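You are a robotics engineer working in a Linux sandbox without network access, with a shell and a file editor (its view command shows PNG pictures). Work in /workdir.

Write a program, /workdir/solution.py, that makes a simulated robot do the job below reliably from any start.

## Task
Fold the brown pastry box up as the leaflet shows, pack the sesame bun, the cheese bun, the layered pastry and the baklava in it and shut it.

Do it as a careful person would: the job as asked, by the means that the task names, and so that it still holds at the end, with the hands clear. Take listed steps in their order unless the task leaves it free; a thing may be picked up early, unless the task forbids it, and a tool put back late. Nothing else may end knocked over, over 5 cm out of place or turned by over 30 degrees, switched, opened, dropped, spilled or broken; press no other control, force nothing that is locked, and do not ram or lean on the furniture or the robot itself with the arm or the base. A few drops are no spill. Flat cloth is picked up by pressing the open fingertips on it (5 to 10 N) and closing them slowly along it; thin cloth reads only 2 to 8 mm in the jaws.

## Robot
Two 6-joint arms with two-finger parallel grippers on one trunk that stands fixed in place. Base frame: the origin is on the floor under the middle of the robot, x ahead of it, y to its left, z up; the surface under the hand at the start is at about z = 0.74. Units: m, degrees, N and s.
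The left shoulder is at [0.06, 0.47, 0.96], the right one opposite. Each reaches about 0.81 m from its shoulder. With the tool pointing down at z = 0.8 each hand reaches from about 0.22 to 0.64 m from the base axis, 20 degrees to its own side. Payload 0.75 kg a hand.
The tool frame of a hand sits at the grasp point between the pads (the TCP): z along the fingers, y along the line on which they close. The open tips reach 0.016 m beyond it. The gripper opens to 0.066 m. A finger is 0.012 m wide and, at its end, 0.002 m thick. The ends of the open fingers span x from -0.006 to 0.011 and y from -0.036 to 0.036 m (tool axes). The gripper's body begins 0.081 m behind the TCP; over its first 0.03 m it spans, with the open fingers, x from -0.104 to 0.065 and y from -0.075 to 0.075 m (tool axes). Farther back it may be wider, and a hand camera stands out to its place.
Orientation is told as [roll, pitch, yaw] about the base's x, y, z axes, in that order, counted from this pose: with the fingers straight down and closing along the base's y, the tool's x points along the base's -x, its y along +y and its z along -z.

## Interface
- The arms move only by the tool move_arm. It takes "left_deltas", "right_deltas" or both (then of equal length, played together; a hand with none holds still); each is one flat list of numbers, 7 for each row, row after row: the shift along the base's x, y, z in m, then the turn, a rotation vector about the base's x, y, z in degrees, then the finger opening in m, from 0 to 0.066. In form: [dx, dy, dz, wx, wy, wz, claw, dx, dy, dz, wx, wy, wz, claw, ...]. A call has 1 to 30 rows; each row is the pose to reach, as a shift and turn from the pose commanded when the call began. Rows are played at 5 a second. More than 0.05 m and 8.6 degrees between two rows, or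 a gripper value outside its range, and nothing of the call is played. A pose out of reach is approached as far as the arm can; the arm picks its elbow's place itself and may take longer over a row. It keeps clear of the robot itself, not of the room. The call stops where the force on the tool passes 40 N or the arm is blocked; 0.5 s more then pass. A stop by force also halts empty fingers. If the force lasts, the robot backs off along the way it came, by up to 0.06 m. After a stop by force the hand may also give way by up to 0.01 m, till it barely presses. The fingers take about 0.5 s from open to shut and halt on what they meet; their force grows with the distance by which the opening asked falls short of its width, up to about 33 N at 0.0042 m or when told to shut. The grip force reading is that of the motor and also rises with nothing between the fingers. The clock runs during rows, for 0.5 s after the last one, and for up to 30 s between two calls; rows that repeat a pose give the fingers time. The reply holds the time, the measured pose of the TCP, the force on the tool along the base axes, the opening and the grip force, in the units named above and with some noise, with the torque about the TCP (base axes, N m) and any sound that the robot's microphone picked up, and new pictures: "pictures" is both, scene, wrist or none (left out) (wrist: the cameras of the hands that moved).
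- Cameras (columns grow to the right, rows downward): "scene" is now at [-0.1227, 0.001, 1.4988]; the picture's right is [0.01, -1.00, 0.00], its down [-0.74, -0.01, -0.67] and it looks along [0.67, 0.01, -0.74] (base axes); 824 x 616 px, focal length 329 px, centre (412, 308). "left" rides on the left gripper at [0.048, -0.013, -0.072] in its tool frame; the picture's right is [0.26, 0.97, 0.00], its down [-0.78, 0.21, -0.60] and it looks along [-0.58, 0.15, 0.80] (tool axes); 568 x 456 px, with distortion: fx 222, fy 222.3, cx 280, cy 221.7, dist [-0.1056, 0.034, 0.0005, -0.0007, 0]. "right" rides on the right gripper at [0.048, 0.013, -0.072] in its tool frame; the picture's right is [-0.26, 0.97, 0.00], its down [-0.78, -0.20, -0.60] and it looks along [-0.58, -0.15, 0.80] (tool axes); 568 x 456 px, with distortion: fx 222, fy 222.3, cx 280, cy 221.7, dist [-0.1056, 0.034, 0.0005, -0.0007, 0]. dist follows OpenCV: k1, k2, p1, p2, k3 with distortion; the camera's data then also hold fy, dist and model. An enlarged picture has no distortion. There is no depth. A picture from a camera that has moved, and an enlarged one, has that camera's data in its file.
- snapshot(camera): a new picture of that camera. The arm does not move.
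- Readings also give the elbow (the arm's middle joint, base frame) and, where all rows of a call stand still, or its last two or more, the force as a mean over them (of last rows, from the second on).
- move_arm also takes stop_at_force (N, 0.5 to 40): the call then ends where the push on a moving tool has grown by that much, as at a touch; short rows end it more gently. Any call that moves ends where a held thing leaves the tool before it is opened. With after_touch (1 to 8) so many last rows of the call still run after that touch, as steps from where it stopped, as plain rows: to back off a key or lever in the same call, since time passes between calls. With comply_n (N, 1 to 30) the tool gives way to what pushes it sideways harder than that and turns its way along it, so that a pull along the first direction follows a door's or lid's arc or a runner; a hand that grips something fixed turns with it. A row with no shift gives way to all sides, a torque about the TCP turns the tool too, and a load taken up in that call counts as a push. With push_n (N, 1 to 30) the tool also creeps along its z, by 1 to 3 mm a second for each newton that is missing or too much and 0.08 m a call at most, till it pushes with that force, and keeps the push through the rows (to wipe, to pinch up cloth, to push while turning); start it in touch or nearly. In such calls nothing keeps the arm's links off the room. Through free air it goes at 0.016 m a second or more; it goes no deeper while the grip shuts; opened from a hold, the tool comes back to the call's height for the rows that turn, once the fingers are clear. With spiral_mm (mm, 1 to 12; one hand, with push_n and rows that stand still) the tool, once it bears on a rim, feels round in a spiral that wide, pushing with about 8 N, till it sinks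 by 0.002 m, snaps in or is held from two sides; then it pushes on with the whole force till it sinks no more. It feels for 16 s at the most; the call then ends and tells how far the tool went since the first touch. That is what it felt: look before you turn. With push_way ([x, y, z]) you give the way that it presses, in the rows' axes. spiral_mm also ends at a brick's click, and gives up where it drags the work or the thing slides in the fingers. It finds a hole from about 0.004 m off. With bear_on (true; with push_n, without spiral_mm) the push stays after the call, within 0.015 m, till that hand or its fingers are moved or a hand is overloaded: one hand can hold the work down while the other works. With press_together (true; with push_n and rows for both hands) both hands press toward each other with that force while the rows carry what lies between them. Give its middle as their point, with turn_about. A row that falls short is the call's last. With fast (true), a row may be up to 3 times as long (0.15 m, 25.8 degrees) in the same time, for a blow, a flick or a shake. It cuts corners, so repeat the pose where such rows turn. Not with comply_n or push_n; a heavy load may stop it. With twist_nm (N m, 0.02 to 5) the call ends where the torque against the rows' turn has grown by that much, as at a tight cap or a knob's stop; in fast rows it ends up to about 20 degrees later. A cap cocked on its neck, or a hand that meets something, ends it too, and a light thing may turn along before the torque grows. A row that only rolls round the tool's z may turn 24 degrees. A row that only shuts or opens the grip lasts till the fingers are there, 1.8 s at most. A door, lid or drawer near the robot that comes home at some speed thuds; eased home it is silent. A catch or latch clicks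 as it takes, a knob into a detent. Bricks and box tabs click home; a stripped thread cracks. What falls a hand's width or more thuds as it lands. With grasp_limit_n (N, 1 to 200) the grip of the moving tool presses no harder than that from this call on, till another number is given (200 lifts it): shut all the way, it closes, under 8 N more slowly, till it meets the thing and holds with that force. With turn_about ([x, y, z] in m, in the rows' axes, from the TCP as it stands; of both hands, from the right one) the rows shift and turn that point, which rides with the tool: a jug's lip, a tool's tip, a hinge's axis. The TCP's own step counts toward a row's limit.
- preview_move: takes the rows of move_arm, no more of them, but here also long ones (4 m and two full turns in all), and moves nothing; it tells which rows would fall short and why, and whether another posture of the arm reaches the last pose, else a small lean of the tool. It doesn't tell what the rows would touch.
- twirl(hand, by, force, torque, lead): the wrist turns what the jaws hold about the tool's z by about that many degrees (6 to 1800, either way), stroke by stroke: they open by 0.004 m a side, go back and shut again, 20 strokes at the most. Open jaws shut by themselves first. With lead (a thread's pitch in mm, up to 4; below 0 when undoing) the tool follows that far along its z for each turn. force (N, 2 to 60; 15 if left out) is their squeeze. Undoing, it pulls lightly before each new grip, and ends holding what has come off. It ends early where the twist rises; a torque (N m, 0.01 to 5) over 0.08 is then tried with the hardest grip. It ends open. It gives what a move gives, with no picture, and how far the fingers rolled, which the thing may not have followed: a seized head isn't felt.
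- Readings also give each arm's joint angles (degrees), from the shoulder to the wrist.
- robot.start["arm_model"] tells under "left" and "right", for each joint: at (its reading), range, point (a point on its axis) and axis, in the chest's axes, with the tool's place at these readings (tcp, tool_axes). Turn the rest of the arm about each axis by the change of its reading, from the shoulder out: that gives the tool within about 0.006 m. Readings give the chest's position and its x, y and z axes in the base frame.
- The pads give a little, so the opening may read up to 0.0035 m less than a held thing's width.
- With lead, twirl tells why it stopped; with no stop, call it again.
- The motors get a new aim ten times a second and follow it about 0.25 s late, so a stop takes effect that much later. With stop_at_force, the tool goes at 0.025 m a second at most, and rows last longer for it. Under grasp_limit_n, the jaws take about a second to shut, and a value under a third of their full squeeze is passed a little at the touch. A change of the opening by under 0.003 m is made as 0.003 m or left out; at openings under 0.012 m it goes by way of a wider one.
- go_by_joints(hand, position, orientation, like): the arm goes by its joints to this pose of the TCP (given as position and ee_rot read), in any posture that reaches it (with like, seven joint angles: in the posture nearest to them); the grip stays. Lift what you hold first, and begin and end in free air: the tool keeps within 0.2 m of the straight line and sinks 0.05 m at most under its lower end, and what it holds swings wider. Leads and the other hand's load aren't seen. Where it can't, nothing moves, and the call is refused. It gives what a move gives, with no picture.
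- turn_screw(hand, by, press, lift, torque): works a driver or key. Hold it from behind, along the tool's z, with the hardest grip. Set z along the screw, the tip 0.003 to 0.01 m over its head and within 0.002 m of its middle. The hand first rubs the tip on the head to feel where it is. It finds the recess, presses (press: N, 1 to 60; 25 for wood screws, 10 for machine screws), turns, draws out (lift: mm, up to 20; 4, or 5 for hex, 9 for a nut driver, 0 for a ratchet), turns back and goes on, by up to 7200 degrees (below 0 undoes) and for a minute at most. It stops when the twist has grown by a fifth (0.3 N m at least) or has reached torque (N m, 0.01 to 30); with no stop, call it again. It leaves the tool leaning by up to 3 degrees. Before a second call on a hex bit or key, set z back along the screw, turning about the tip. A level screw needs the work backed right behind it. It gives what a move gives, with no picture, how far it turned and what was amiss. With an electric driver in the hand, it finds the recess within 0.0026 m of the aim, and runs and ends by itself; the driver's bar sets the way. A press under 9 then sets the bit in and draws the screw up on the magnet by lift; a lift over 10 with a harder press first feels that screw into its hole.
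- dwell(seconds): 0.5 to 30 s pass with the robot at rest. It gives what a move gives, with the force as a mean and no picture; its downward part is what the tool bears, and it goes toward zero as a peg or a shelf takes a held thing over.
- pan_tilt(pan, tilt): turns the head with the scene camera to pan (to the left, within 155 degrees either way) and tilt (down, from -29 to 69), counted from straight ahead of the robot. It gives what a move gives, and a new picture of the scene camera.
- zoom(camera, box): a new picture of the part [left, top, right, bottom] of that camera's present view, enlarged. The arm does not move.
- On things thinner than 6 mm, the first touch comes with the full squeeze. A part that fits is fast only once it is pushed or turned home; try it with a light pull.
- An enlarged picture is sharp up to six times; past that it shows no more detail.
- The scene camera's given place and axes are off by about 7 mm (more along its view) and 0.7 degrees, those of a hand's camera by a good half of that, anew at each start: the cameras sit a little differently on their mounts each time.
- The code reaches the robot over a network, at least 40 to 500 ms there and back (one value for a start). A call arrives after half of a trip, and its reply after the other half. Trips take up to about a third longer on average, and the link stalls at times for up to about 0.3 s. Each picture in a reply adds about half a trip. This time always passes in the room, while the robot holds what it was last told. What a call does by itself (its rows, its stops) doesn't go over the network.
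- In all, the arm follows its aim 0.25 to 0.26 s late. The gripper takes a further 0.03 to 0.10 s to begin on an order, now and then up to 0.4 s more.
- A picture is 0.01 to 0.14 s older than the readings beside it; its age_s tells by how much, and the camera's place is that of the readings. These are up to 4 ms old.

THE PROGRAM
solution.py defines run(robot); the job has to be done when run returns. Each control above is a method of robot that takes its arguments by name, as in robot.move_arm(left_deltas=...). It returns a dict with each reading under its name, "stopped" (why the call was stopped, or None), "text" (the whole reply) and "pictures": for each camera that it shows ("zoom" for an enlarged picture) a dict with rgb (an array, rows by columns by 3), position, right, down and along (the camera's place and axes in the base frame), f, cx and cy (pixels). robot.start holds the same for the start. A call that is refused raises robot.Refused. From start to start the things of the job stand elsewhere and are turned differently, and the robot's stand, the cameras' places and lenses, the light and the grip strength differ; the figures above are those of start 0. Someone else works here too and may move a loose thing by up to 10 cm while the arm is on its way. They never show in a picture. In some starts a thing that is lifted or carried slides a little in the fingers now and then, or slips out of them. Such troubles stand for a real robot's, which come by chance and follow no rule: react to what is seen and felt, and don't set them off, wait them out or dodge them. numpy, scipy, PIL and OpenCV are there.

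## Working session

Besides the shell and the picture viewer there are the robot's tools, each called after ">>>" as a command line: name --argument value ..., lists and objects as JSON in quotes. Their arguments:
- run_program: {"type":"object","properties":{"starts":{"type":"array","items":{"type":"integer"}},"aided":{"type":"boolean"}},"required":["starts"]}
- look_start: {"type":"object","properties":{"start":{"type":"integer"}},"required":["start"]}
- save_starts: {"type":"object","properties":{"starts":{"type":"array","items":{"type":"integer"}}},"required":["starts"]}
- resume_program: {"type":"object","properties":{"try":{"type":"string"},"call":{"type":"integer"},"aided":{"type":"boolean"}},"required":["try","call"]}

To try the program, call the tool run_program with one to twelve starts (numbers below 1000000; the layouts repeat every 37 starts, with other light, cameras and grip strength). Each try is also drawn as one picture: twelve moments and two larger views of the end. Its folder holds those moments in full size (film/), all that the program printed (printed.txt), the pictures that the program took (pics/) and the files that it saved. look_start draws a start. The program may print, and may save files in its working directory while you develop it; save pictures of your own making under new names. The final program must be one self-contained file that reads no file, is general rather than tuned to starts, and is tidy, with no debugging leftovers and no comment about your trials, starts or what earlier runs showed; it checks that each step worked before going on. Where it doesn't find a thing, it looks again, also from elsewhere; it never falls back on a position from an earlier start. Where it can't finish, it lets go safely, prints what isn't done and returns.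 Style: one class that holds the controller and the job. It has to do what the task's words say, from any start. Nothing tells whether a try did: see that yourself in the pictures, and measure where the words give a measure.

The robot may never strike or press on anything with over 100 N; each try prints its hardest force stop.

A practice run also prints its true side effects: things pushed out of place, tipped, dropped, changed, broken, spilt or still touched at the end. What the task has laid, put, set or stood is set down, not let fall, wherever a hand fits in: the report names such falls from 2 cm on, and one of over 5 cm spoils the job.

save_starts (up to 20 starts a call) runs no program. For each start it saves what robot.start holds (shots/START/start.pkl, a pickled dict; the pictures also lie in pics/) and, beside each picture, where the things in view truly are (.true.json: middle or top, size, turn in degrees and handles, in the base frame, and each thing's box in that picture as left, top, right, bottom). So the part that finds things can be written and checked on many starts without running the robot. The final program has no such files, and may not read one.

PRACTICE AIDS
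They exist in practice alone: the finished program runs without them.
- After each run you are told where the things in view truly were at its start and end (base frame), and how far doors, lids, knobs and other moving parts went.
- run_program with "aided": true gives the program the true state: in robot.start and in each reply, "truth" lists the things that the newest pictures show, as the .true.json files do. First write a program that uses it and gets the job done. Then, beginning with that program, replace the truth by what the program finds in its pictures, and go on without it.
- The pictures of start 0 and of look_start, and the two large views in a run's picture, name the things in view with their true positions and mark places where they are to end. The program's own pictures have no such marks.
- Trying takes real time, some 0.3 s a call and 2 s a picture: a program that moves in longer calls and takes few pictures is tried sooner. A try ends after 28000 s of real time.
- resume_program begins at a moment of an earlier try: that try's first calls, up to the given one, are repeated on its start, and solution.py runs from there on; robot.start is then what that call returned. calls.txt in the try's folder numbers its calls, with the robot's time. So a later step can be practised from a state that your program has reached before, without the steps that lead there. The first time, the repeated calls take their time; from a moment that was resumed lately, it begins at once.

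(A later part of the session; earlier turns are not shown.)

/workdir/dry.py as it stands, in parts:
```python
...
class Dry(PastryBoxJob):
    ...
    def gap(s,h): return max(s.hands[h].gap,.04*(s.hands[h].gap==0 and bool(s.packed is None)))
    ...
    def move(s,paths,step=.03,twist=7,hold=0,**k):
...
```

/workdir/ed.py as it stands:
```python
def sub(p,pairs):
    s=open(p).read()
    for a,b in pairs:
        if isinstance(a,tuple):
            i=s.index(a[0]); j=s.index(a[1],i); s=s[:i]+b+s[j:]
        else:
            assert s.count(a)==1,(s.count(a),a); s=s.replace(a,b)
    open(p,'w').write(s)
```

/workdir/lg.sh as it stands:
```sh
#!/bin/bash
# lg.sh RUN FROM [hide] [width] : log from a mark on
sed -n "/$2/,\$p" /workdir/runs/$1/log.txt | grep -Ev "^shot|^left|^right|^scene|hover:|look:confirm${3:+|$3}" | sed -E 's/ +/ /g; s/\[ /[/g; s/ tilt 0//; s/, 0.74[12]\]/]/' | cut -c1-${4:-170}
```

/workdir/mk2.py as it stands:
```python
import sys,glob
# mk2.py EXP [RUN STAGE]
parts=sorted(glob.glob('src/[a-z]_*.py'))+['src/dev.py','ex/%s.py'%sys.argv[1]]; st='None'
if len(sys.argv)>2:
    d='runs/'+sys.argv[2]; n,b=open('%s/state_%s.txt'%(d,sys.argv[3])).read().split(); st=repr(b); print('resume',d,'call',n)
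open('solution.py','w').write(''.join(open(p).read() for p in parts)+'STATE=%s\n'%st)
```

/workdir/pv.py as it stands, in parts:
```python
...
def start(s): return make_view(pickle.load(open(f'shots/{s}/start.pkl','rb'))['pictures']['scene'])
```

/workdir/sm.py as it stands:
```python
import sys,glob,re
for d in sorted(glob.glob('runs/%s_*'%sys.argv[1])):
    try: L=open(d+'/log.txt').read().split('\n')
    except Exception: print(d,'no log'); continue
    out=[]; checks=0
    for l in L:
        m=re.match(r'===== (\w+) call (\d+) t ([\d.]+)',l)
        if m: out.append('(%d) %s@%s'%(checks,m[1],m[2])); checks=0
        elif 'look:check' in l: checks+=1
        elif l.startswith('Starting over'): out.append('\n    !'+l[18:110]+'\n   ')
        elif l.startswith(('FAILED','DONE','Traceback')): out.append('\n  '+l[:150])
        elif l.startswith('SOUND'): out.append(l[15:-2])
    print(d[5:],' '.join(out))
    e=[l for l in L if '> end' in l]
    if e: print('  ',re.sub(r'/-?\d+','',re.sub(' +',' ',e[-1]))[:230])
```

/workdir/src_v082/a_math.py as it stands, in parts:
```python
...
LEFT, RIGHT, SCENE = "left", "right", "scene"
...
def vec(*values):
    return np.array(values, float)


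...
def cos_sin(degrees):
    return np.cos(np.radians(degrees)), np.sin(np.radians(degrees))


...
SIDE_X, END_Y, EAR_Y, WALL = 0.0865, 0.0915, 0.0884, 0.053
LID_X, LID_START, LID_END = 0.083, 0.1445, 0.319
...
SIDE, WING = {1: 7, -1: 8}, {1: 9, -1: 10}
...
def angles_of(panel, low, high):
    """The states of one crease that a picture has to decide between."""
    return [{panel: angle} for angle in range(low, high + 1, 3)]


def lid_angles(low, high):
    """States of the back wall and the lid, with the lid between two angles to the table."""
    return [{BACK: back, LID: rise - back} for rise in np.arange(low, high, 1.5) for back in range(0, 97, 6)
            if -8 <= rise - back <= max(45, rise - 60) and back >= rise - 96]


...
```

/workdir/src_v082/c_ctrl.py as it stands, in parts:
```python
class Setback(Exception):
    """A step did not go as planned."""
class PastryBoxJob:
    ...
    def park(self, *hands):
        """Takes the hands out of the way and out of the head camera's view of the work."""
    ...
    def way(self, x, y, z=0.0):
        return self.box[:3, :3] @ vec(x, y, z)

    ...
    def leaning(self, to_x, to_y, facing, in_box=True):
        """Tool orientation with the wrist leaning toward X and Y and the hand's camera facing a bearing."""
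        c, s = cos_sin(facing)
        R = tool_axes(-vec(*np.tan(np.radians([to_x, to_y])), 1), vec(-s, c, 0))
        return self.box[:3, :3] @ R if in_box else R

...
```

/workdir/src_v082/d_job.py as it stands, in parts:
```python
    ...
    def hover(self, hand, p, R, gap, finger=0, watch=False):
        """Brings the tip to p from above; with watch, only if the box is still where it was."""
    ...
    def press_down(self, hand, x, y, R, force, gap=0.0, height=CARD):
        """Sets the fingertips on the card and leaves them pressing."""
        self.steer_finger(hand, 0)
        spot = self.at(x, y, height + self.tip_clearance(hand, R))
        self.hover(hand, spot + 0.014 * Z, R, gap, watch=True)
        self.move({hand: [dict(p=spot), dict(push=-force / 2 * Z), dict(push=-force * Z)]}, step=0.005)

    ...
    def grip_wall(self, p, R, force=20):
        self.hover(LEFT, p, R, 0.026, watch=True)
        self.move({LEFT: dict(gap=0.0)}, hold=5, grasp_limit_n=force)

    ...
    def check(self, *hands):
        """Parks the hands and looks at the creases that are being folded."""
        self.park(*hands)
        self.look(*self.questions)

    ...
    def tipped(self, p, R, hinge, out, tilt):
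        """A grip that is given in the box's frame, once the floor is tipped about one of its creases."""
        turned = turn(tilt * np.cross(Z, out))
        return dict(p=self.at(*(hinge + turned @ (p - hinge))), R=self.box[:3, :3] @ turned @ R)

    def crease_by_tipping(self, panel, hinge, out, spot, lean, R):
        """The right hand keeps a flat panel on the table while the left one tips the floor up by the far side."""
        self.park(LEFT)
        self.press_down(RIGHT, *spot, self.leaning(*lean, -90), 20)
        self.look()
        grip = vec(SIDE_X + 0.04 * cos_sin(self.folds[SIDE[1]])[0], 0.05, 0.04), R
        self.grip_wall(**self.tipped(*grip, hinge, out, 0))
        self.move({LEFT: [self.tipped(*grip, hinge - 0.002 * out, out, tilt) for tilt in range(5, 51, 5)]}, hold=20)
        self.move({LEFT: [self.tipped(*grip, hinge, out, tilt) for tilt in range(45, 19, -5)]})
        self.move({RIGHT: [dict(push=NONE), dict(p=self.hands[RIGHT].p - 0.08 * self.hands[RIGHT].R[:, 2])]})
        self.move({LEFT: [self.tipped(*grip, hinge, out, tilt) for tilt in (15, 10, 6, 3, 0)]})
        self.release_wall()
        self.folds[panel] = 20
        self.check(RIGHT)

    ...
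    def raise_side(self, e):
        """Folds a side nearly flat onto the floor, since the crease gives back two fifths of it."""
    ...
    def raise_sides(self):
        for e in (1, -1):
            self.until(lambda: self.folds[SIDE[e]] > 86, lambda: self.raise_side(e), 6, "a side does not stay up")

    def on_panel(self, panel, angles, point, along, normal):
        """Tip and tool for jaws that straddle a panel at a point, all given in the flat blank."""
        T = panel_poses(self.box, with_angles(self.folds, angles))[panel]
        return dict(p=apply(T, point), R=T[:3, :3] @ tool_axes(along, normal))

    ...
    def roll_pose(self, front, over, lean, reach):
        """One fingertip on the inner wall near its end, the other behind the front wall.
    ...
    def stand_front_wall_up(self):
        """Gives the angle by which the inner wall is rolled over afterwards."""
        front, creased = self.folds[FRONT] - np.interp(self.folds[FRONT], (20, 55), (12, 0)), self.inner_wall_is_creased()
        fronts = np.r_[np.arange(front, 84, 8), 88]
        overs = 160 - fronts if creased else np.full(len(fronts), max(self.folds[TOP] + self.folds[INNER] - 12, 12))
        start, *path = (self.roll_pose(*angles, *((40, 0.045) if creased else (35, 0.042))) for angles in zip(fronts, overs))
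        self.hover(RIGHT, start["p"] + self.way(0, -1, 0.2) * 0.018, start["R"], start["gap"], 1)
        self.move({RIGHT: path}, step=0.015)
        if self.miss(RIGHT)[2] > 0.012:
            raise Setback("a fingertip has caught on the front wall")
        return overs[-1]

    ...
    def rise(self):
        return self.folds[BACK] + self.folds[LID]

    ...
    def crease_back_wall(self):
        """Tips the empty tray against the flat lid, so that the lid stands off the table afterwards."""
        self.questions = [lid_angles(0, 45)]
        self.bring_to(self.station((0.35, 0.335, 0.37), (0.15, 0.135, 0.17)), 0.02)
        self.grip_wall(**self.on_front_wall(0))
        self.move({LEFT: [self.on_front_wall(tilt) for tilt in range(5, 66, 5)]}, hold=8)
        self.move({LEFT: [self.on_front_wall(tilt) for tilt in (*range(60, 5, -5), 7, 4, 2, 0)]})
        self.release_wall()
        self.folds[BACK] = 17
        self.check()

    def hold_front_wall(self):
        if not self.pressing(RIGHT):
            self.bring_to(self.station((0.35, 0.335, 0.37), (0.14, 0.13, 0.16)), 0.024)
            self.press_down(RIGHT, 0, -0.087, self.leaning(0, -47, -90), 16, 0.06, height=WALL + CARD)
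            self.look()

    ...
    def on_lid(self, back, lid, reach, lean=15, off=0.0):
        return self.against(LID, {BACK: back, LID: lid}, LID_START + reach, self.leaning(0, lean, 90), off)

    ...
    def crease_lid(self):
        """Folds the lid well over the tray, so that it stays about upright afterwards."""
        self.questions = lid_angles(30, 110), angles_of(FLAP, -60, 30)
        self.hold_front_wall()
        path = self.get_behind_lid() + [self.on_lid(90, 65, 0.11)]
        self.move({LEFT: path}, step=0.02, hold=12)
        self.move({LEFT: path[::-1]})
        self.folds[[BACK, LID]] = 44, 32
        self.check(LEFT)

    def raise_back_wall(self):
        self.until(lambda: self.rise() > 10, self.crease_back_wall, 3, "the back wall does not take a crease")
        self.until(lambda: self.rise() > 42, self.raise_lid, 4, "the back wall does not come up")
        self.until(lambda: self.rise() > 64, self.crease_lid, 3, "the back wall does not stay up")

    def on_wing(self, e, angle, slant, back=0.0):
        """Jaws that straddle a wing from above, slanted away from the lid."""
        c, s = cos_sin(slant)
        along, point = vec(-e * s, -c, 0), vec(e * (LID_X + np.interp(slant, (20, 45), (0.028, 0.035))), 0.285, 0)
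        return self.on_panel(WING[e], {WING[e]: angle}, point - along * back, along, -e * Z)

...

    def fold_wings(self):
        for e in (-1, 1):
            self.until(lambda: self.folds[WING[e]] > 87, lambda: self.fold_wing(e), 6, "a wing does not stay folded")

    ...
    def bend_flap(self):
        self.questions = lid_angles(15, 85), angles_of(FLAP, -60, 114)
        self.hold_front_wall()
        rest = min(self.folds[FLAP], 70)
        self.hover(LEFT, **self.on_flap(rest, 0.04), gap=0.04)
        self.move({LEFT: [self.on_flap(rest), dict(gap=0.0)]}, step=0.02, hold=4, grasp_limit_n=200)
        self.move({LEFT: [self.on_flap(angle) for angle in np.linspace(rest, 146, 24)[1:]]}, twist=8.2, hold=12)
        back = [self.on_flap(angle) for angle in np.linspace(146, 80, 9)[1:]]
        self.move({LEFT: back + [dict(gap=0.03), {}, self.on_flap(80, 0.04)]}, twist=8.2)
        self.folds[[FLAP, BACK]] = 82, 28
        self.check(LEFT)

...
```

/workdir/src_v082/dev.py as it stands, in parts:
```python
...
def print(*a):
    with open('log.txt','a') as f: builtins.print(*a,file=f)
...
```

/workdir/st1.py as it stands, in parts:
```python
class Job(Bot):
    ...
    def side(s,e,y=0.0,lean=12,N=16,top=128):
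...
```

```bash
cd /workdir; python3 - <<'E'
from ed import sub
sub('src/d_job.py',[
(("    def crease_by_tipping(","        self.move({LEFT: [self.tipped(*grip, hinge, out, tilt) for tilt in range(45"),
'''    def expect_grip(self, least):
        if self.gap(LEFT) < least:
            raise Setback("the box has slipped out of the jaws")

    def crease_by_tipping(self, panel, hinge, out, spot, lean, R):
        """The right hand keeps a flat panel on the table while the left one tips the floor up by the far side."""
        self.park(RIGHT)
        grip = vec(SIDE_X + 0.04 * cos_sin(self.folds[SIDE[1]])[0], 0.05, 0.04), R
        self.grip_wall(**self.tipped(*grip, hinge, out, 0))
        self.press_down(RIGHT, *spot, self.leaning(*lean, -90), 20)
        self.move({LEFT: [self.tipped(*grip, hinge - 0.002 * out, out, tilt) for tilt in range(5, 51, 5)]}, hold=20)
        self.expect_grip(0.0008)
'''),
("lambda: self.raise_side(e), 6,","lambda: self.raise_side(e), 8,"),
("        start, *path = (self.roll_pose(*angles, *((40, 0.045) if creased else (35, 0.042))) for angles in zip(fronts, overs))\n        self.hover(RIGHT, start[\"p\"] + self.way(0, -1, 0.2) * 0.018, start[\"R\"], start[\"gap\"], 1)\n",
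 "        path = [self.roll_pose(*angles, *((40, 0.045) if creased else (35, 0.042))) for angles in zip(fronts, overs)]\n        self.hover(RIGHT, path[0][\"p\"] + self.way(0, -0.022, 0.005 * creased), path[0][\"R\"], path[0][\"gap\"], 1)\n"),
("for tilt in range(5, 66, 5)]}, hold=8)\n","for tilt in range(5, 66, 5)]}, hold=8)\n        self.expect_grip(0.004)\n"),
("        self.questions = lid_angles(30, 110), angles_of(FLAP, -60, 30)\n","        self.questions = lid_angles(30, 115), angles_of(FLAP, -78, 30)\n"),
("[self.on_lid(90, 65, 0.11)]\n","[self.on_lid(90, 65 if self.rise() < 60 else 73, 0.11)]\n"),
("        self.folds[[BACK, LID]] = 44, 32\n","        self.folds[[BACK, LID, FLAP]] = 44, 32, -48\n"),
("self.rise() > 64, self.crease_lid, 3","self.rise() > 68, self.crease_lid, 4"),
(("    def on_wing(self","    def fold_wings(self"),
'''    def on_wing(self, e, angle, slant, back=0.0, lower=0.0):
        """Jaws that straddle a wing from above, slanted away from the lid, with the lid lowered by some degrees."""
        c, s = cos_sin(slant)
        along, point = vec(-e * s, -c, 0), vec(e * (LID_X + np.interp(slant, (20, 45), (0.028, 0.035))), 0.285, 0)
        lid = {panel: self.folds[panel] * (1 - lower / self.rise()) for panel in (BACK, LID)}
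        return self.on_panel(WING[e], {WING[e]: angle, **lid}, point - along * back, along, -e * Z)

    def fold_wing(self, e):
        """A first, steep grip folds the wing most of the way; only a slanted one can take it nearly flat.

        A lid that stands too steep for the arm's reach is bent back meanwhile.
        """
        self.questions = lid_angles(max(self.rise() - 30, 0), self.rise() + 20), angles_of(WING[e], -12, 114), angles_of(FLAP, -78, 30)
        self.hold_front_wall()
        rest, excess = self.folds[WING[e]], np.clip(self.rise() - 78, 0, 24)
        slant, top, force = (20, 136, 20) if rest < 55 else (45, 162, 200)
        self.hover(LEFT, **self.on_wing(e, rest, slant, 0.042), gap=0.04 if rest < 55 else 0.03)
        self.move({LEFT: [self.on_wing(e, rest, slant), dict(gap=0.0)]}, step=0.02, hold=4, grasp_limit_n=force)
        self.move({LEFT: [self.on_wing(e, rest + (top - rest) * share, slant, lower=2 * excess * share)
                          for share in np.linspace(0, 1, 18)[1:]]}, twist=8.2, hold=12)
        sprung = 0.555 * top
        back = [self.on_wing(e, sprung + (top - sprung) * share, slant, lower=excess * (1 + share)) for share in np.linspace(1, 0, 10)[1:]]
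        self.move({LEFT: back + [dict(gap=0.016), {}, self.on_wing(e, sprung, slant, 0.045, excess)]}, twist=8.2)
        self.folds[WING[e]] = sprung
        self.folds[[BACK, LID]] *= 1 - excess / self.rise()
        self.check(LEFT)

'''),
("lid_angles(15, 85), angles_of(FLAP, -60, 114)","lid_angles(15, 95), angles_of(FLAP, -78, 114)"),
])
E
cat > t48.py <<'E'
from dry import *
for place in ((.35,.14,0),(.372,.155,0),(.37,.125,2),(.335,.16,-2)):
  for bw,lid in ((40,29),(44,32),(44,42),(44,56),(46,62)):
    b=Dry(place,{**TRAY,BACK:bw,LID:lid,FLAP:-48}); s=''
    try:
      for e in (-1,-1,1,1):
        b.log=[]; b.fold_wing(e); A=np.array([l[2:] for l in b.log if l[1]==LEFT and 'fold_wing' in l[0]])
        s+=' | r%.3f h%.0f J5 %d..%d dq %d rise %.0f'%(A[:,0].max(),A[:,1].min()*1e3,A[:,7].min(),A[:,7].max(),np.abs(np.diff(A[:,3:],axis=0)).max(),b.rise())
    except Setback as x: s+=str(x)
    print(place[:2],bw+lid,s)
E
python3 t48.py
```

```text
(0.35, 0.14) 69  | r0.354 h202 J5 34..72 dq 17 rise 69 | r0.430 h140 J5 75..98 dq 4 rise 69 | r0.516 h202 J5 46..94 dq 8 rise 69 | r0.537 h141 J5 24..102 dq 9 rise 69
(0.35, 0.14) 76  | r0.378 h171 J5 40..76 dq 12 rise 76 | r0.450 h111 J5 83..101 dq 4 rise 76 | r0.529 h172 J5 53..96 dq 7 rise 76 | r0.559 h112 J5 34..110 dq 7 rise 76
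(0.35, 0.14) 86  | r0.362 h174 J5 49..75 dq 9 rise 78 | r0.453 h104 J5 84..102 dq 4 rise 78 | r0.531 h164 J5 54..97 dq 7 rise 78 | r0.562 h105 J5 36..112 dq 7 rise 78
(0.35, 0.14) 100  | r0.357 h181 J5 62..74 dq 4 rise 78 | r0.450 h104 J5 83..101 dq 4 rise 78 | r0.529 h164 J5 53..96 dq 7 rise 78 | r0.559 h105 J5 36..111 dq 7 rise 78
(0.35, 0.14) 108  | r0.383 h155 J5 66..79 dq 4 rise 84 | r0.441 h90 J5 88..98 dq 4 rise 78 | r0.529 h164 J5 53..96 dq 7 rise 78 | r0.559 h105 J5 36..110 dq 7 rise 78
(0.372, 0.155) 69  | r0.367 h202 J5 34..73 dq 18 rise 69 | r0.444 h140 J5 74..100 dq 4 rise 69 | r0.535 h202 J5 47..97 dq 9 rise 69 | r0.547 h141 J5 20..103 dq 8 rise 69
(0.372, 0.155) 76  | r0.388 h171 J5 38..77 dq 14 rise 76 | r0.460 h111 J5 81..103 dq 4 rise 76 | r0.547 h172 J5 53..100 dq 8 rise 76 | r0.568 h112 J5 31..111 dq 8 rise 76
(0.372, 0.155) 86  | r0.367 h174 J5 47..74 dq 9 rise 78 | r0.463 h104 J5 83..103 dq 4 rise 78 | r0.549 h164 J5 54..100 dq 7 rise 78 | r0.571 h105 J5 33..113 dq 7 rise 78
(0.372, 0.155) 100  | r0.360 h181 J5 61..73 dq 4 rise 78 | r0.461 h104 J5 82..103 dq 4 rise 78 | r0.547 h164 J5 53..99 dq 7 rise 78 | r0.568 h105 J5 32..112 dq 7 rise 78
(0.372, 0.155) 108  | r0.384 h155 J5 66..78 dq 4 rise 84 | r0.451 h90 J5 87..100 dq 4 rise 78 | r0.546 h164 J5 53..99 dq 7 rise 78 | r0.567 h105 J5 32..111 dq 7 rise 78
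(0.37, 0.125) 69  | r0.372 h202 J5 30..72 dq 15 rise 69 | r0.448 h140 J5 77..99 dq 4 rise 69 | r0.527 h202 J5 47..94 dq 8 rise 69 | r0.556 h141 J5 26..106 dq 9 rise 69
(0.37, 0.125) 76  | r0.397 h171 J5 38..76 dq 11 rise 76 | r0.470 h111 J5 85..103 dq 4 rise 76 | r0.542 h172 J5 54..98 dq 7 rise 76 | r0.580 h112 J5 37..116 dq 7 rise 76
(0.37, 0.125) 86  | r0.382 h174 J5 49..75 dq 8 rise 78 | r0.473 h104 J5 86..104 dq 4 rise 78 | r0.545 h164 J5 56..98 dq 7 rise 78 | r0.584 h105 J5 39..118 dq 7 rise 78
(0.37, 0.125) 100  | r0.378 h181 J5 62..75 dq 4 rise 78 | r0.471 h104 J5 85..103 dq 4 rise 78 | r0.543 h164 J5 55..97 dq 7 rise 78 | r0.581 h105 J5 38..116 dq 7 rise 78
(0.37, 0.125) 108  | r0.405 h155 J5 66..80 dq 4 rise 84 | r0.463 h90 J5 91..100 dq 4 rise 78 | r0.542 h164 J5 54..97 dq 7 rise 78 | r0.580 h105 J5 38..116 dq 7 rise 78
(0.335, 0.16) 69  | r0.340 h202 J5 39..72 dq 18 rise 69 | r0.415 h140 J5 74..97 dq 4 rise 69 | r0.509 h202 J5 46..94 dq 9 rise 69 | r0.519 h141 J5 20..99 dq 8 rise 69
(0.335, 0.16) 76  | r0.361 h171 J5 42..75 dq 14 rise 76 | r0.431 h111 J5 81..100 dq 4 rise 76 | r0.520 h172 J5 51..96 dq 8 rise 76 | r0.539 h112 J5 31..106 dq 7 rise 76
(0.335, 0.16) 86  | r0.341 h174 J5 50..75 dq 9 rise 78 | r0.434 h104 J5 82..100 dq 4 rise 78 | r0.521 h164 J5 52..96 dq 7 rise 78 | r0.542 h105 J5 33..107 dq 7 rise 78
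(0.335, 0.16) 100  | r0.337 h181 J5 62..74 dq 4 rise 78 | r0.431 h104 J5 81..100 dq 4 rise 78 | r0.519 h164 J5 51..95 dq 7 rise 78 | r0.539 h105 J5 33..106 dq 7 rise 78
(0.335, 0.16) 108  | r0.361 h155 J5 66..78 dq 5 rise 84 | r0.422 h90 J5 86..97 dq 4 rise 78 | r0.519 h164 J5 51..95 dq 7 rise 78 | r0.539 h105 J5 32..106 dq 7 rise 78
```

```bash
cd /workdir; python3 - <<'E'
from ed import sub
sub('src/d_job.py',[
("        rest, excess = self.folds[WING[e]], np.clip(self.rise() - 78, 0, 24)\n        slant, top, force = (20, 136, 20) if rest < 55 else (45, 162, 200)\n",
 "        rest, excess = self.folds[WING[e]], min(self.rise() - 74, 24) if self.rise() > 80 else 0\n        slant, top, force = (20, 136, 20) if rest < 55 or e > 0 and self.rise() > 85 else (45, 162, 200)\n"),
("lambda: self.fold_wing(e), 6,","lambda: self.fold_wing(e), 7,"),
])
E
python3 mk2.py full 082_start42 s5
```

```text
resume runs/082_start42 call 271
```

>>> resume_program --try "082_start42" --call 271 --aided true

```text
start 42: the program ran to its end; ended at 1370 s after 248 calls; force stops 1, the hardest at 40 N; side effects: none; picture: runs/083_start42/film.png
truly, at the start (base frame, m): brown pastry box middle [0.357, 0.152, 0.741], turned 4.0 degrees; sesame bun middle [0.457, -0.235, 0.759], turned -149.0 degrees; brown pastry box inside top [0.356, 0.154, 0.743], turned 4.0 degrees; cheese bun middle [0.441, -0.366, 0.759], turned -149.0 degrees; layered pastry middle [0.387, -0.277, 0.757], turned -149.0 degrees; baklava middle [0.511, -0.323, 0.756], turned -149.0 degrees; pastry pan middle [0.449, -0.3, 0.744], turned -149.0 degrees; brown pastry box left front ear middle [0.251, 0.028, 0.741], turned to -0.0 degrees (shut 90.0, open 0.0); brown pastry box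 front wall middle [0.364, 0.034, 0.741], turned to -0.0 degrees (shut 90.0, open 0.0); brown pastry box wall top middle [0.366, 0.005, 0.741], turned to -0.0 degrees (shut 90.0, open 0.0); brown pastry box inner wall middle [0.368, -0.025, 0.741], turned to -0.0 degrees (shut 90.0, open 0.0); brown pastry box left side middle [0.244, 0.145, 0.741], turned to 0.0 degrees (shut 90.0, open 0.0); brown pastry box right front ear middle [0.477, 0.043, 0.741], turned to -0.0 degrees (shut 90.0, open 0.0); brown pastry box right side middle [0.469, 0.16, 0.741], turned to 0.0 degrees (shut 90.0, open 0.0); brown pastry box left back ear middle [0.236, 0.262, 0.741], turned to 0.0 degrees (shut 90.0, open 0.0); brown pastry box back wall middle [0.349, 0.27, 0.741], turned to -0.0 degrees (shut 90.0, open 0.0)
truly, at the end (base frame, m): brown pastry box middle [0.35, 0.098, 0.741], turned -1.0 degrees; sesame bun middle [0.38, 0.124, 0.758], turned -179.0 degrees; brown pastry box inside top [0.35, 0.1, 0.743], turned -1.0 degrees; cheese bun middle [0.41, -0.278, 0.786], turned -170.0 degrees; layered pastry middle [0.386, -0.276, 0.757], turned -148.0 degrees; baklava middle [0.511, -0.323, 0.756], turned -149.0 degrees; brown pastry box lid flap middle [0.352, 0.317, 0.922], turned to 82.1 degrees (shut 90.0, open 0.0); brown pastry box lid middle [0.352, 0.286, 0.835], turned to 33.4 degrees (shut 90.0, open 0.0); brown pastry box left lid wing middle [0.27, 0.271, 0.849], turned to 89.7 degrees (shut 90.0, open 0.0); brown pastry box right lid wing middle [0.434, 0.27, 0.849], turned to 89.8 degrees (shut 90.0, open 0.0); pastry pan middle [0.449, -0.3, 0.744], turned -149.0 degrees; red napkin middle [0.579, 0.675, 0.761], its own corners [[0.563, 0.675, 0.751], [0.668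, 0.68, 0.741], [0.531, 0.612, 0.752], [0.474, 0.661, 0.741]], 18% lying open; brown pastry box back wall middle [0.351, 0.214, 0.752], turned to 23.5 degrees (shut 90.0, open 0.0); brown pastry box left back ear middle [0.294, 0.188, 0.768], turned to 88.3 degrees (shut 90.0, open 0.0); brown pastry box right back ear middle [0.409, 0.19, 0.768], turned to 82.2 degrees (shut 90.0, open 0.0)
truly, parts that move: brown pastry box left front ear turns from 90 (shut) to 0 (open) degrees: -0 at the start, -78.9 to 150.2 on the way, 89.6 at the end; brown pastry box front wall turns from 90 (shut) to 0 (open) degrees: -0 at the start, -2.1 to 90.4 on the way, 89.5 at the end; brown pastry box wall top turns from 90 (shut) to 0 (open) degrees: -0 at the start, -0.1 to 95 on the way, 90.5 at the end; brown pastry box inner wall turns from 90 (shut) to 0 (open) degrees: -0 at the start, -0 to 109.6 on the way, 88.7 at the end; brown pastry box left side turns from 90 (shut) to 0 (open) degrees: 0 at the start, 0 to 161.7 on the way, 90.1 at the end; brown pastry box right front ear turns from 90 (shut) to 0 (open) degrees: -0 at the start, -78.9 to 152.8 on the way, 89.6 at the end; brown pastry box right side turns from 90 (shut) to 0 (open) degrees: 0 at the start, 0 to 161.3 on the way, 89.2 at the end; brown pastry box left back ear turns from 90 (shut) to 0 (open) degrees: 0 at the start, -78.9 to 154.9 on the way, 88.3 at the end
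```

```bash
cd /workdir; python3 sm.py 083; ./lg.sh 083_start42 's5 call' 'press_down|let_go|SETTLE|release_wall' 400 | sed -E 's/fw=[^ ]* top=[^ ]* in=[^ ]* //; s/ S\+=[^ ]* S-=[^ ]*//; s/ E\+f.*//' | sed -n '1,/s7 call/p' | head -30
```

```text
083_start42 (0) s5@271 (4) s6@305 (1) s7@316 
    !the arm was stopped: stopped in row 7 (right hand): the held thing left the tool; the comman
    
    !the arm was stopped: stopped in row 8 (right hand): the held thing left the tool; the comman
    
    !the bun is no longer where it was.
    
    !the bun is no longer where it was.
    
    !the bun is no longer where it was.
    
    !the bun is no longer where it was.
    
    !the bun is no longer where it was.
    
    !the bun is no longer where it was.
    
    !the bun is no longer where it was.
    
    !the bun is no longer where it was.
    
    !the bun is no longer where it was.
    
    !the bun is no longer where it was.
    
    !the bun is no longer where it was.
    
  FAILED packing the pastries not all four pastries are in the box
    > end [519] true [0.35, 0.098, 0.741] -1.0 tilt 0 est-true [-1.7 1.7] -0.4 fw=89.5? top=90.5? in=88.7? bw=24 lid=33 flap=82 S+=89? S-=90? W+=90 W-=90 E+f=90? E+b=82 E-f=90? E-b=88
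===== s5 call 271 t 730.9
[275] fold_wing:1506 l B [-110.7 105.4 173.1] err [0.3 1.9 -2. ] F [0.6 -1. 1. ] g 2.2 q [66 -7 128 -28 61 -106]
[277] fold_wing:1507 l B [-64.5 208. 144.5] err [-1.6 -1.3 -1.2] F [-4.3 -0.9 0.8] g 2.2 q [7 0 127 23 66 -58]
[278] fold_wing:1511 l B [-93.7 137.9 215.7] err [0.2 1.8 -1.7] F [-0.4 0.4 -2.4] g 16.3 q [48 -11 120 -11 71 -56]
 > look:check [281] true [0.368, 0.151] 0.0 est-true [-1.4 3.5] -0.1 q 0.85 bw=44?/34 lid=39?/41 flap=-40/-40 W-=75/78
[284] fold_wing:1506 l B [-89.1 141.6 173.1] err [1.1 2. -2.3] F [0.9 -1.1 1.5] g 1.9 q [58 4 117 -26 78 -37]
[285] fold_wing:1507 l B [-51.9 162. 169.6] err [-2.1 -0.2 0.4] F [-1.8 0.2 2.9] g 2.2 q [24 23 96 10 100 -7]
[286] fold_wing:1511 l B [-82.6 117.3 213.5] err [0.5 0.7 -1.1] F [-0.4 0.4 -2.1] g 15.9 q [56 8 103 -20 92 -35]
 > look:check [289] true [0.369, 0.151] -1.0 est-true [-1.4 3.9] -0.6 q 0.84 bw=44?/34 lid=39/41 flap=-41/-41 W-=90/91
[292] fold_wing:1506 l B [112.1 171.9 166.7] err [1.1 0.3 -0.4] F [7.6 -1.4 -0.7] g 1.9 q [12 34 70 15 92 4]
[293] fold_wing:1507 l B [61.6 151.5 171.1] err [-1.3 -1.3 -1.1] F [2. -2.6 -2. ] g 2.2 q [29 6 111 -10 49 -105]
[294] fold_wing:1511 l B [93.5 144.4 217.3] err [-0.4 2.5 -1.5] F [-0.6 -0.2 -3.5] g 16.3 q [26 22 77 -4 85 -53]
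 > look:check [297] true [0.37, 0.152] -2.0 est-true [-1.2 3.6] -1.5 q 0.83 bw=44?/32 lid=41/42 flap=-41/-42 W+=74/77 W-=90?/91
[300] fold_wing:1506 l B [90.7 143.3 173.6] err [-0.3 0.5 -0.1] F [4.9 -4.9 -0.1] g 1.9 q [34 36 67 -21 98 -48]
[301] fold_wing:1507 l B [49.7 167.2 165. ] err [-0. 2.1 -2.2] F [2.7 -3.9 -0.1] g 1.9 q [36 -4 135 -66 23 -69]
[302] fold_wing:1511 l B [83.1 120.1 212.7] err [0. 0. -0.6] F [-4.7 2.8 -0.4] g 15.9 q [39 30 70 -26 96 -55]
 > look:check [305] true [0.372, 0.153] -2.0 est-true [-1.9 3. ] -2.3 q 0.83 bw=44?/32 lid=40/42 flap=-41/-42 W+=90/89 W-=90?/91
===== s6 call 305 t 866.0
[308] bend_flap:1530 l B [0.2 209.6 210. ] err [0.2 0.3 0.3] F [0.3 0.6 1.5] g 1.9 q [-12 9 120 54 81 -42]
[310] bend_flap:1531 l B [-0.8 250.1 126.6] err [-0.8 -3.4 -1.4] F [-1. -1.5 0. ] g 1.9 q [43 48 101 -58 109 63]
[311] bend_flap:1533 l B [0.5 171.1 219.9] err [0.5 -0.1 -2.4] F [-3.3 3.7 -0.9] g 30.0 q [46 22 92 -38 101 45]
 > look:check [314] true [0.371, 0.154] -2.0 est-true [-1.4 3.6] -1.8 q 0.78 bw=44?/25 lid=33/32 flap=82/83 W+=90/89 W-=90?/91
===== s7 call 316 t 908.2
```

```bash
cd /workdir; ./lg.sh 083_start42 's7 call' 'press_down|SETTLE|release_wall|look:|bring_to|lead|grip_wall' 330 | head -46 | sed -E 's/ q \[[^]]*\]//; s/the commanded pose.*//' ; python3 - <<'E'
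import cv2
im=cv2.imread('/workdir/runs/083_start42/film.png'); cv2.imwrite('/workdir/m.png',im[600:,:])
E
```

```text
===== s7 call 316 t 908.2
 pastries [('bun', '0.96', 'r0.00', 'che [0.1 1.6] dyaw 3 B[96.1 -465.1 19. ]'), ('bun', '0.94', 'r0.09', 'ses [0.4 2.5] dyaw 5 B[111.2 -334. 19. ]'), ('bak', '0.91', 'r0.03', 'bak [1.1 1.1] dyaw 1 B[165.8 -421.6 16. ]'), ('lay', '0.74', 'r0.01', 'lay [0.4 1. ] dyaw 0 B[41.5 -376.5 17. ]')]
 carry bun [31. 29.] swing 36 tip 0 tool [4.4 47. -88.1]
[331] look_down_on:1611 r B [111.7 -331.4 86.5] err [0.2 0.1 -0.5] F [0.4 0.9 1.7] g 65.9
 down bun 0.97 ses [0.1 3.9] dyaw 1 B[111.2 -334. 19. ]
[333] look_down_on:1611 r B [111.4 -329.9 54.3] err [0.2 0.2 2.3] F [-0.4 0.5 1.6] g 65.9
 down bun 0.96 ses [-0.2 3.8] dyaw -1 B[111.2 -334. 19. ]
[335] pack_one:1626 r B [109.7 -330.9 10.7] err [-1.3 -0.7 -1.3] F [-1.4 -0.6 2.3] g 65.9
[336] pack_one:1627 r B [110.3 -330.1 10.2] err [-0.7 0.1 -1.8] F [0.5 0.2 2.4] g 44.8
[337] pack_one:1630 r B [30.6 29.4 80.9] err [-0.4 0.4 -1.1] F [-5.6 -8. -0.1] g 44.8
[338] pack_one:1634 r B [30.8 28. 12.7] err [-0.2 -1. -0.3] F [-0.1 -0.5 1.7] g 44.8
[339] pack_one:1635 r B [31. 28.3 12.5] err [-0. -0.7 -0.5] F [0.4 -0.5 1.5] g 58.8
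[340] pack_one:1636 r B [30.5 30.6 93.8] err [-0.5 1.6 0.8] F [1.2 1.4 -2.6] g 58.8
 pastries [('bun', '0.70', 'r0.10', 'ses [-3.4 3.2] dyaw -14 B[31.6 24.5 18. ]'), ('bun', '0.96', 'r0.00', 'che [0.1 1.6] dyaw 3 B[96.2 -465. 19. ]'), ('bak', '0.91', 'r0.03', 'bak [1. 1.1] dyaw 0 B[165.9 -421.5 16. ]'), ('lay', '0.75', 'r0.01', 'lay [0.4 1. ] dyaw 0 B[41.6 -376.4 17. ]')]
 carry bun [-31. -31.] swing 34 tip 0 tool [2.1 4.5 -99.9]
[349] look_down_on:1611 r B [96.9 -462.5 87.2] err [0.6 0.9 0.2] F [0.7 -0.6 2.1] g 65.9
 down bun 0.97 che [0.5 2.6] dyaw 1 B[96.2 -465. 19. ]
[351] look_down_on:1611 r B [97.2 -462.2 52.3] err [0.4 0.2 0.3] F [1. 0. 1.8] g 65.9
 down bun 0.98 che [0.5 2.4] dyaw 2 B[96.2 -465. 19. ]
[353] pack_one:1626 r B [96.7 -461.8 11.3] err [0. 0.8 -0.7] F [0.5 0. 1.5] g 65.9
[354] pack_one:1627 r B [96.6 -462. 10.5] err [-0.1 0.7 -1.5] F [1. 0.8 2.8] g 44.4
STOPPED stopped in row 7 (right hand): the held thing left the tool; 
[355] pack_one:1630 r B [65.5 -373. 56.6] err [0. 0. 0.] F [-1.4 0.4 0.8] g 20.7
Starting over, as the arm was stopped: stopped in row 7 (right hand): the held thing left the tool; 
[356] let_go:869 r B [65.4 -373. 85.3] err [-0.1 1.4 -1.3] F [-0.6 0.2 -1.5] g 34.8
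 pastries [('bun', '0.69', 'r0.10', 'ses [-2.5 2.4] dyaw -11 B[31.6 24.6 18. ]'), ('bak', '0.91', 'r0.03', 'bak [1. 1.2] dyaw 1 B[165.7 -421.5 16. ]'), ('bun', '0.75', 'r0.01', 'che [0.5 1.3] dyaw 1 B[80.7 -422.1 19. ]'), ('lay', '0.71', 'r0.02', 'lay [1.5 -0.3] dyaw 0 B[41.4 -376.4 17. ]')]
 carry bun [-31. -31.] swing 20 tip 0 tool [2.1 4.5 -99.9]
[365] look_down_on:1611 r B [79.9 -420.4 86.5] err [-1.3 0.5 -0.5] F [-0. 0.3 2.1] g 65.9
 down bun 0.92 che [0.8 2.1] dyaw 0 B[80.7 -422.1 19. ]
[367] look_down_on:1611 r B [82.5 -418.6 51.8] err [1. 1.4 -0.2] F [0.7 0.6 1.2] g 65.9
 down bun 0.89 che [1.1 1.7] dyaw 0 B[80.7 -422.1 19. ]
[369] pack_one:1626 r B [80.8 -419.4 11.8] err [-1.1 1. -0.2] F [0.7 0.2 1.1] g 65.9
[370] pack_one:1627 r B [80.5 -420.4 11.2] err [-1.4 0. -0.8] F [-0.7 -0.4 2.9] g 44.4
STOPPED stopped in row 8 (right hand): the held thing left the tool; 
[371] pack_one:1630 r B [48.7 -331.2 55.6] err [0. 0. 0.] F [-0.2 0.7 0. ] g 21.5
Starting over, as the arm was stopped: stopped in row 8 (right hand): the held thing left the tool; 
[372] let_go:869 r B [47.8 -330.7 83.2] err [-0.5 2. -2.3] F [0. -0.1 -3.4] g 35.5
 pastries [('bun', '0.69', 'r0.10', 'ses [-2.7 1.4] dyaw -7 B[31.6 24.6 18. ]'), ('bak', '0.91', 'r0.03', 'bak [1. 1.2] dyaw 1 B[165.7 -421.5 16. ]'), ('bun', '0.83', 'r0.00', 'che [21.5 -9.9] dyaw -3 B[64.4 -377.2 46. ]'), ('lay', '0.58', 'r0.11', 'lay [0.9 0.7] dyaw -0 B[40.4 -375.4 17. ]')]
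 carry bun [-31. -31.] swing 7 tip 0 tool [2.2 4.5 -99.9]
[381] look_down_on:1611 r B [86.2 -387.5 87. ] err [0.2 -0.5 0. ] F [1.1 0.5 1.5] g 65.9
 down bun 0.60 che [0.4 -11.7] dyaw -21 B[64.4 -377.2 46. ]
[383] look_down_on:1611 r B [64.5 -389.4 51.4] err [-0.3 -0.6 -0.6] F [1.3 -0.2 1.1] g 65.9
Starting over, as the bun is no longer where it was.
[385] let_go:869 r B [63.4 -390. 82.1] err [-0.5 0.1 0.2] F [0.6 1.6 -3.2] g 65.9
 pastries [('bun', '0.69', 'r0.10', 'ses [-3.1 1.4] dyaw -8 B[31.6 24.6 18. ]'), ('bak', '0.91', 'r0.03', 'bak [1. 1.1] dyaw 0 B[165.7 -421.5 16. ]'), ('bun', '0.83', 'r0.00', 'che [21.6 -9.9] dyaw -3 B[64.4 -377.2 46. ]'), ('lay', '0.58', 'r0.11', 'lay [0.9 0.7] dyaw -0 B[40.4 -375.4 17. ]')]
 carry bun [-31. -31.] swing 7 tip 0 tool [2.1 4.5 -99.9]
```

View /workdir/m.png

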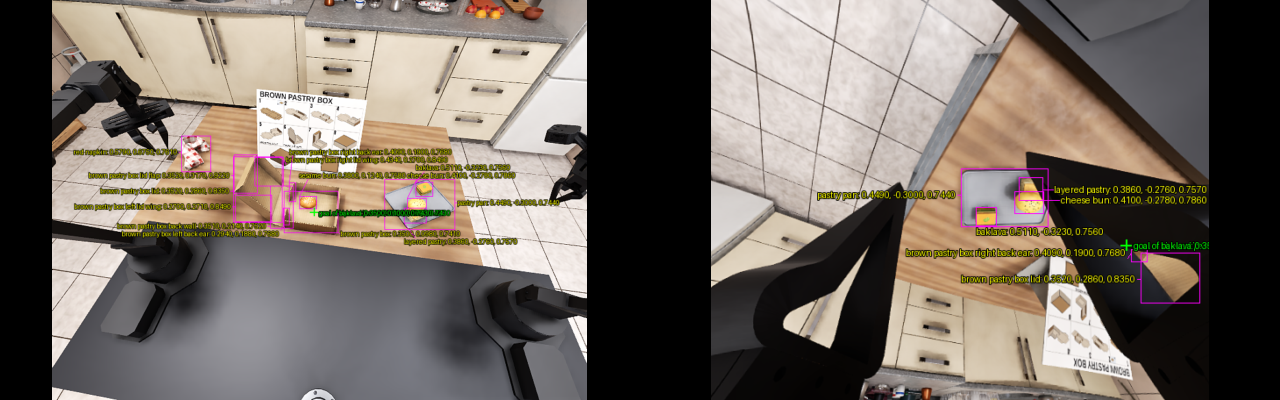

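```bash
cd /workdir; cat src/b_pastry.py
```

```text
# ---------------------------------------------------------------- pastries

PASTRY_BASE = 0.003                       # pan and card lift a pastry by about as much


def pastry_kind(name, width, length, height, domed):
    """A convex model: a dome on an oval or a block, with its length along y."""
    if domed:
        c, s = cos_sin(np.arange(0, 360, 15))
        rings = ((0.04, 0.71), (0.11, 0.93), (0.19, 1.0), (0.47, 0.95), (0.71, 0.81), (0.89, 0.58), (0.99, 0.25))
        points = np.vstack([np.c_[c * radius, s * radius, np.full(len(c), 2 * z)] for z, radius in rings])
    else:
        points = np.array([(x, y, z) for x in (-1, 1) for y in (-1, 1) for z in (0, 2)])
    return SimpleNamespace(name=name, width=width, length=length, height=height,
                           points=points * (width / 2, length / 2, height / 2) + PASTRY_BASE * Z)


BUN = pastry_kind("bun", 0.053, 0.069, 0.031, True)
LAYERED = pastry_kind("layered pastry", 0.046, 0.056, 0.027, False)
BAKLAVA = pastry_kind("baklava", 0.038, 0.048, 0.025, False)
PLACES_IN_BOX = ((BUN, vec(0.031, 0.029)), (BUN, vec(-0.031, -0.031)), (LAYERED, vec(-0.033, 0.039)), (BAKLAVA, vec(0.037, -0.037)))


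def pastry_edge_rating(inside, outside):
    """From 0 to 1: a pastry has a sharp outline and nothing grey within it, whereas its pan is grey."""
    warm_inside, warm_outside = (np.clip((yellowness(side) - 0.1) / 0.15, 0, 1) for side in (inside, outside))
    return warm_inside * (0.75 * np.tanh(contrast_of(inside - outside) / 0.3) + 0.25 * (1 - warm_outside))


def pastry_outline(view, kind, place, count=60):
    """Points along the outline that a pastry at (x, y, yaw) shows to the view, and their directions."""
    points = apply(flat_pose(*place), kind.points)
    hull = cv2.convexHull(project(view, points).astype(np.float32), returnPoints=False)[:, 0]
    ring = points[np.r_[hull, hull[0]]]
    run = np.r_[0, np.cumsum(np.linalg.norm(np.diff(project(view, ring), axis=0), axis=1))]
    outline = np.column_stack([np.interp(np.linspace(0, run[-1], count, endpoint=False), run, column) for column in ring.T])
    return outline, np.roll(outline, 1, 0) - np.roll(outline, -1, 0)


def pastry_match(view, kind, place):
    points, _ = pastry_outline(view, kind, place)
    outline = project(view, points)
    outward = (np.roll(outline, -1, 0) - np.roll(outline, 1, 0))[:, ::-1] * (1, -1)
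    outward *= view.focal[0] / np.linalg.norm(points[0] - view.pose[:3, 3]) / (np.linalg.norm(outward, axis=1)[:, None] + 1e-9)
    offsets = outward * vec(0.0007, 0.0015, 0.003)[:, None, None]
    match = pastry_edge_rating(sample(view.log, outline - offsets), sample(view.log, outline + offsets))
    return np.where(sample(view.black, outline + offsets, 1) > 0.01, 0.35, match).mean()


def colours_on(view, xy):
    grid = np.arange(-0.018, 0.018, 0.001)
    return top_view(view, view.log, xy[0] + grid, xy[1] + grid, 0.022)


def shows_green(view, xy):
    """The baklava alone has green in it."""
    log = colours_on(view, xy)
    return ((log[..., 1] - log[..., 0] > 0.04) & (yellowness(log) > 0.2)).mean() > 0.015


def fit_pastry(view, kind, place):
    start = NONE
    for size in (3, 1):
        result = minimize(lambda change: -pastry_match(view, kind, place + change * (0.001, 0.001, 3)), start, method="Nelder-Mead",
                          options=dict(initial_simplex=start + np.vstack([NONE, np.eye(3) * size]), xatol=0.2, fatol=0.002))
        start = result.x
    x, y, yaw = place + start * (0.001, 0.001, 3)
    return SimpleNamespace(kind=kind, xy=vec(x, y), yaw=yaw, match=-result.fun,
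                           redness=np.mean(colours_on(view, (x, y)) @ vec(1, -1, 0)))


def find_pastries(view, middle, span):
    """All that looks like a pastry within span of a point, the best first."""
    maps, shifts = edge_maps(view, view.black, middle, span + 0.1, 0.002, pastry_edge_rating), np.arange(-span, span, 0.002)
    yaws, fits = np.arange(0, 180, 10), []
    for kind in (BUN, LAYERED, BAKLAVA):
        votes = np.array([edge_votes(maps, *pastry_outline(view, kind, (*middle[:2], yaw)), shifts) for yaw in yaws])
        peaks = np.argwhere(votes == maximum_filter(votes, (7, 5, 5), mode="wrap"))
        peaks = peaks[np.argsort(-votes[tuple(peaks.T)])[:150]]
        places = [vec(middle[0] + shifts[i], middle[1] + shifts[j], yaws[k]) for k, i, j in peaks]
        places = [place for place in places if shows_green(view, place) == (kind is BAKLAVA)]
        places.sort(key=lambda place: -pastry_match(view, kind, place))
        fits += [fit_pastry(view, kind, place) for place in places[:12]]
    found = []
    for fit in sorted(fits, key=lambda fit: -fit.match):
        if fit.match > 0.55 and all(np.linalg.norm(fit.xy - other.xy) > 0.035 for other in found):
            found.append(fit)
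    return found
```

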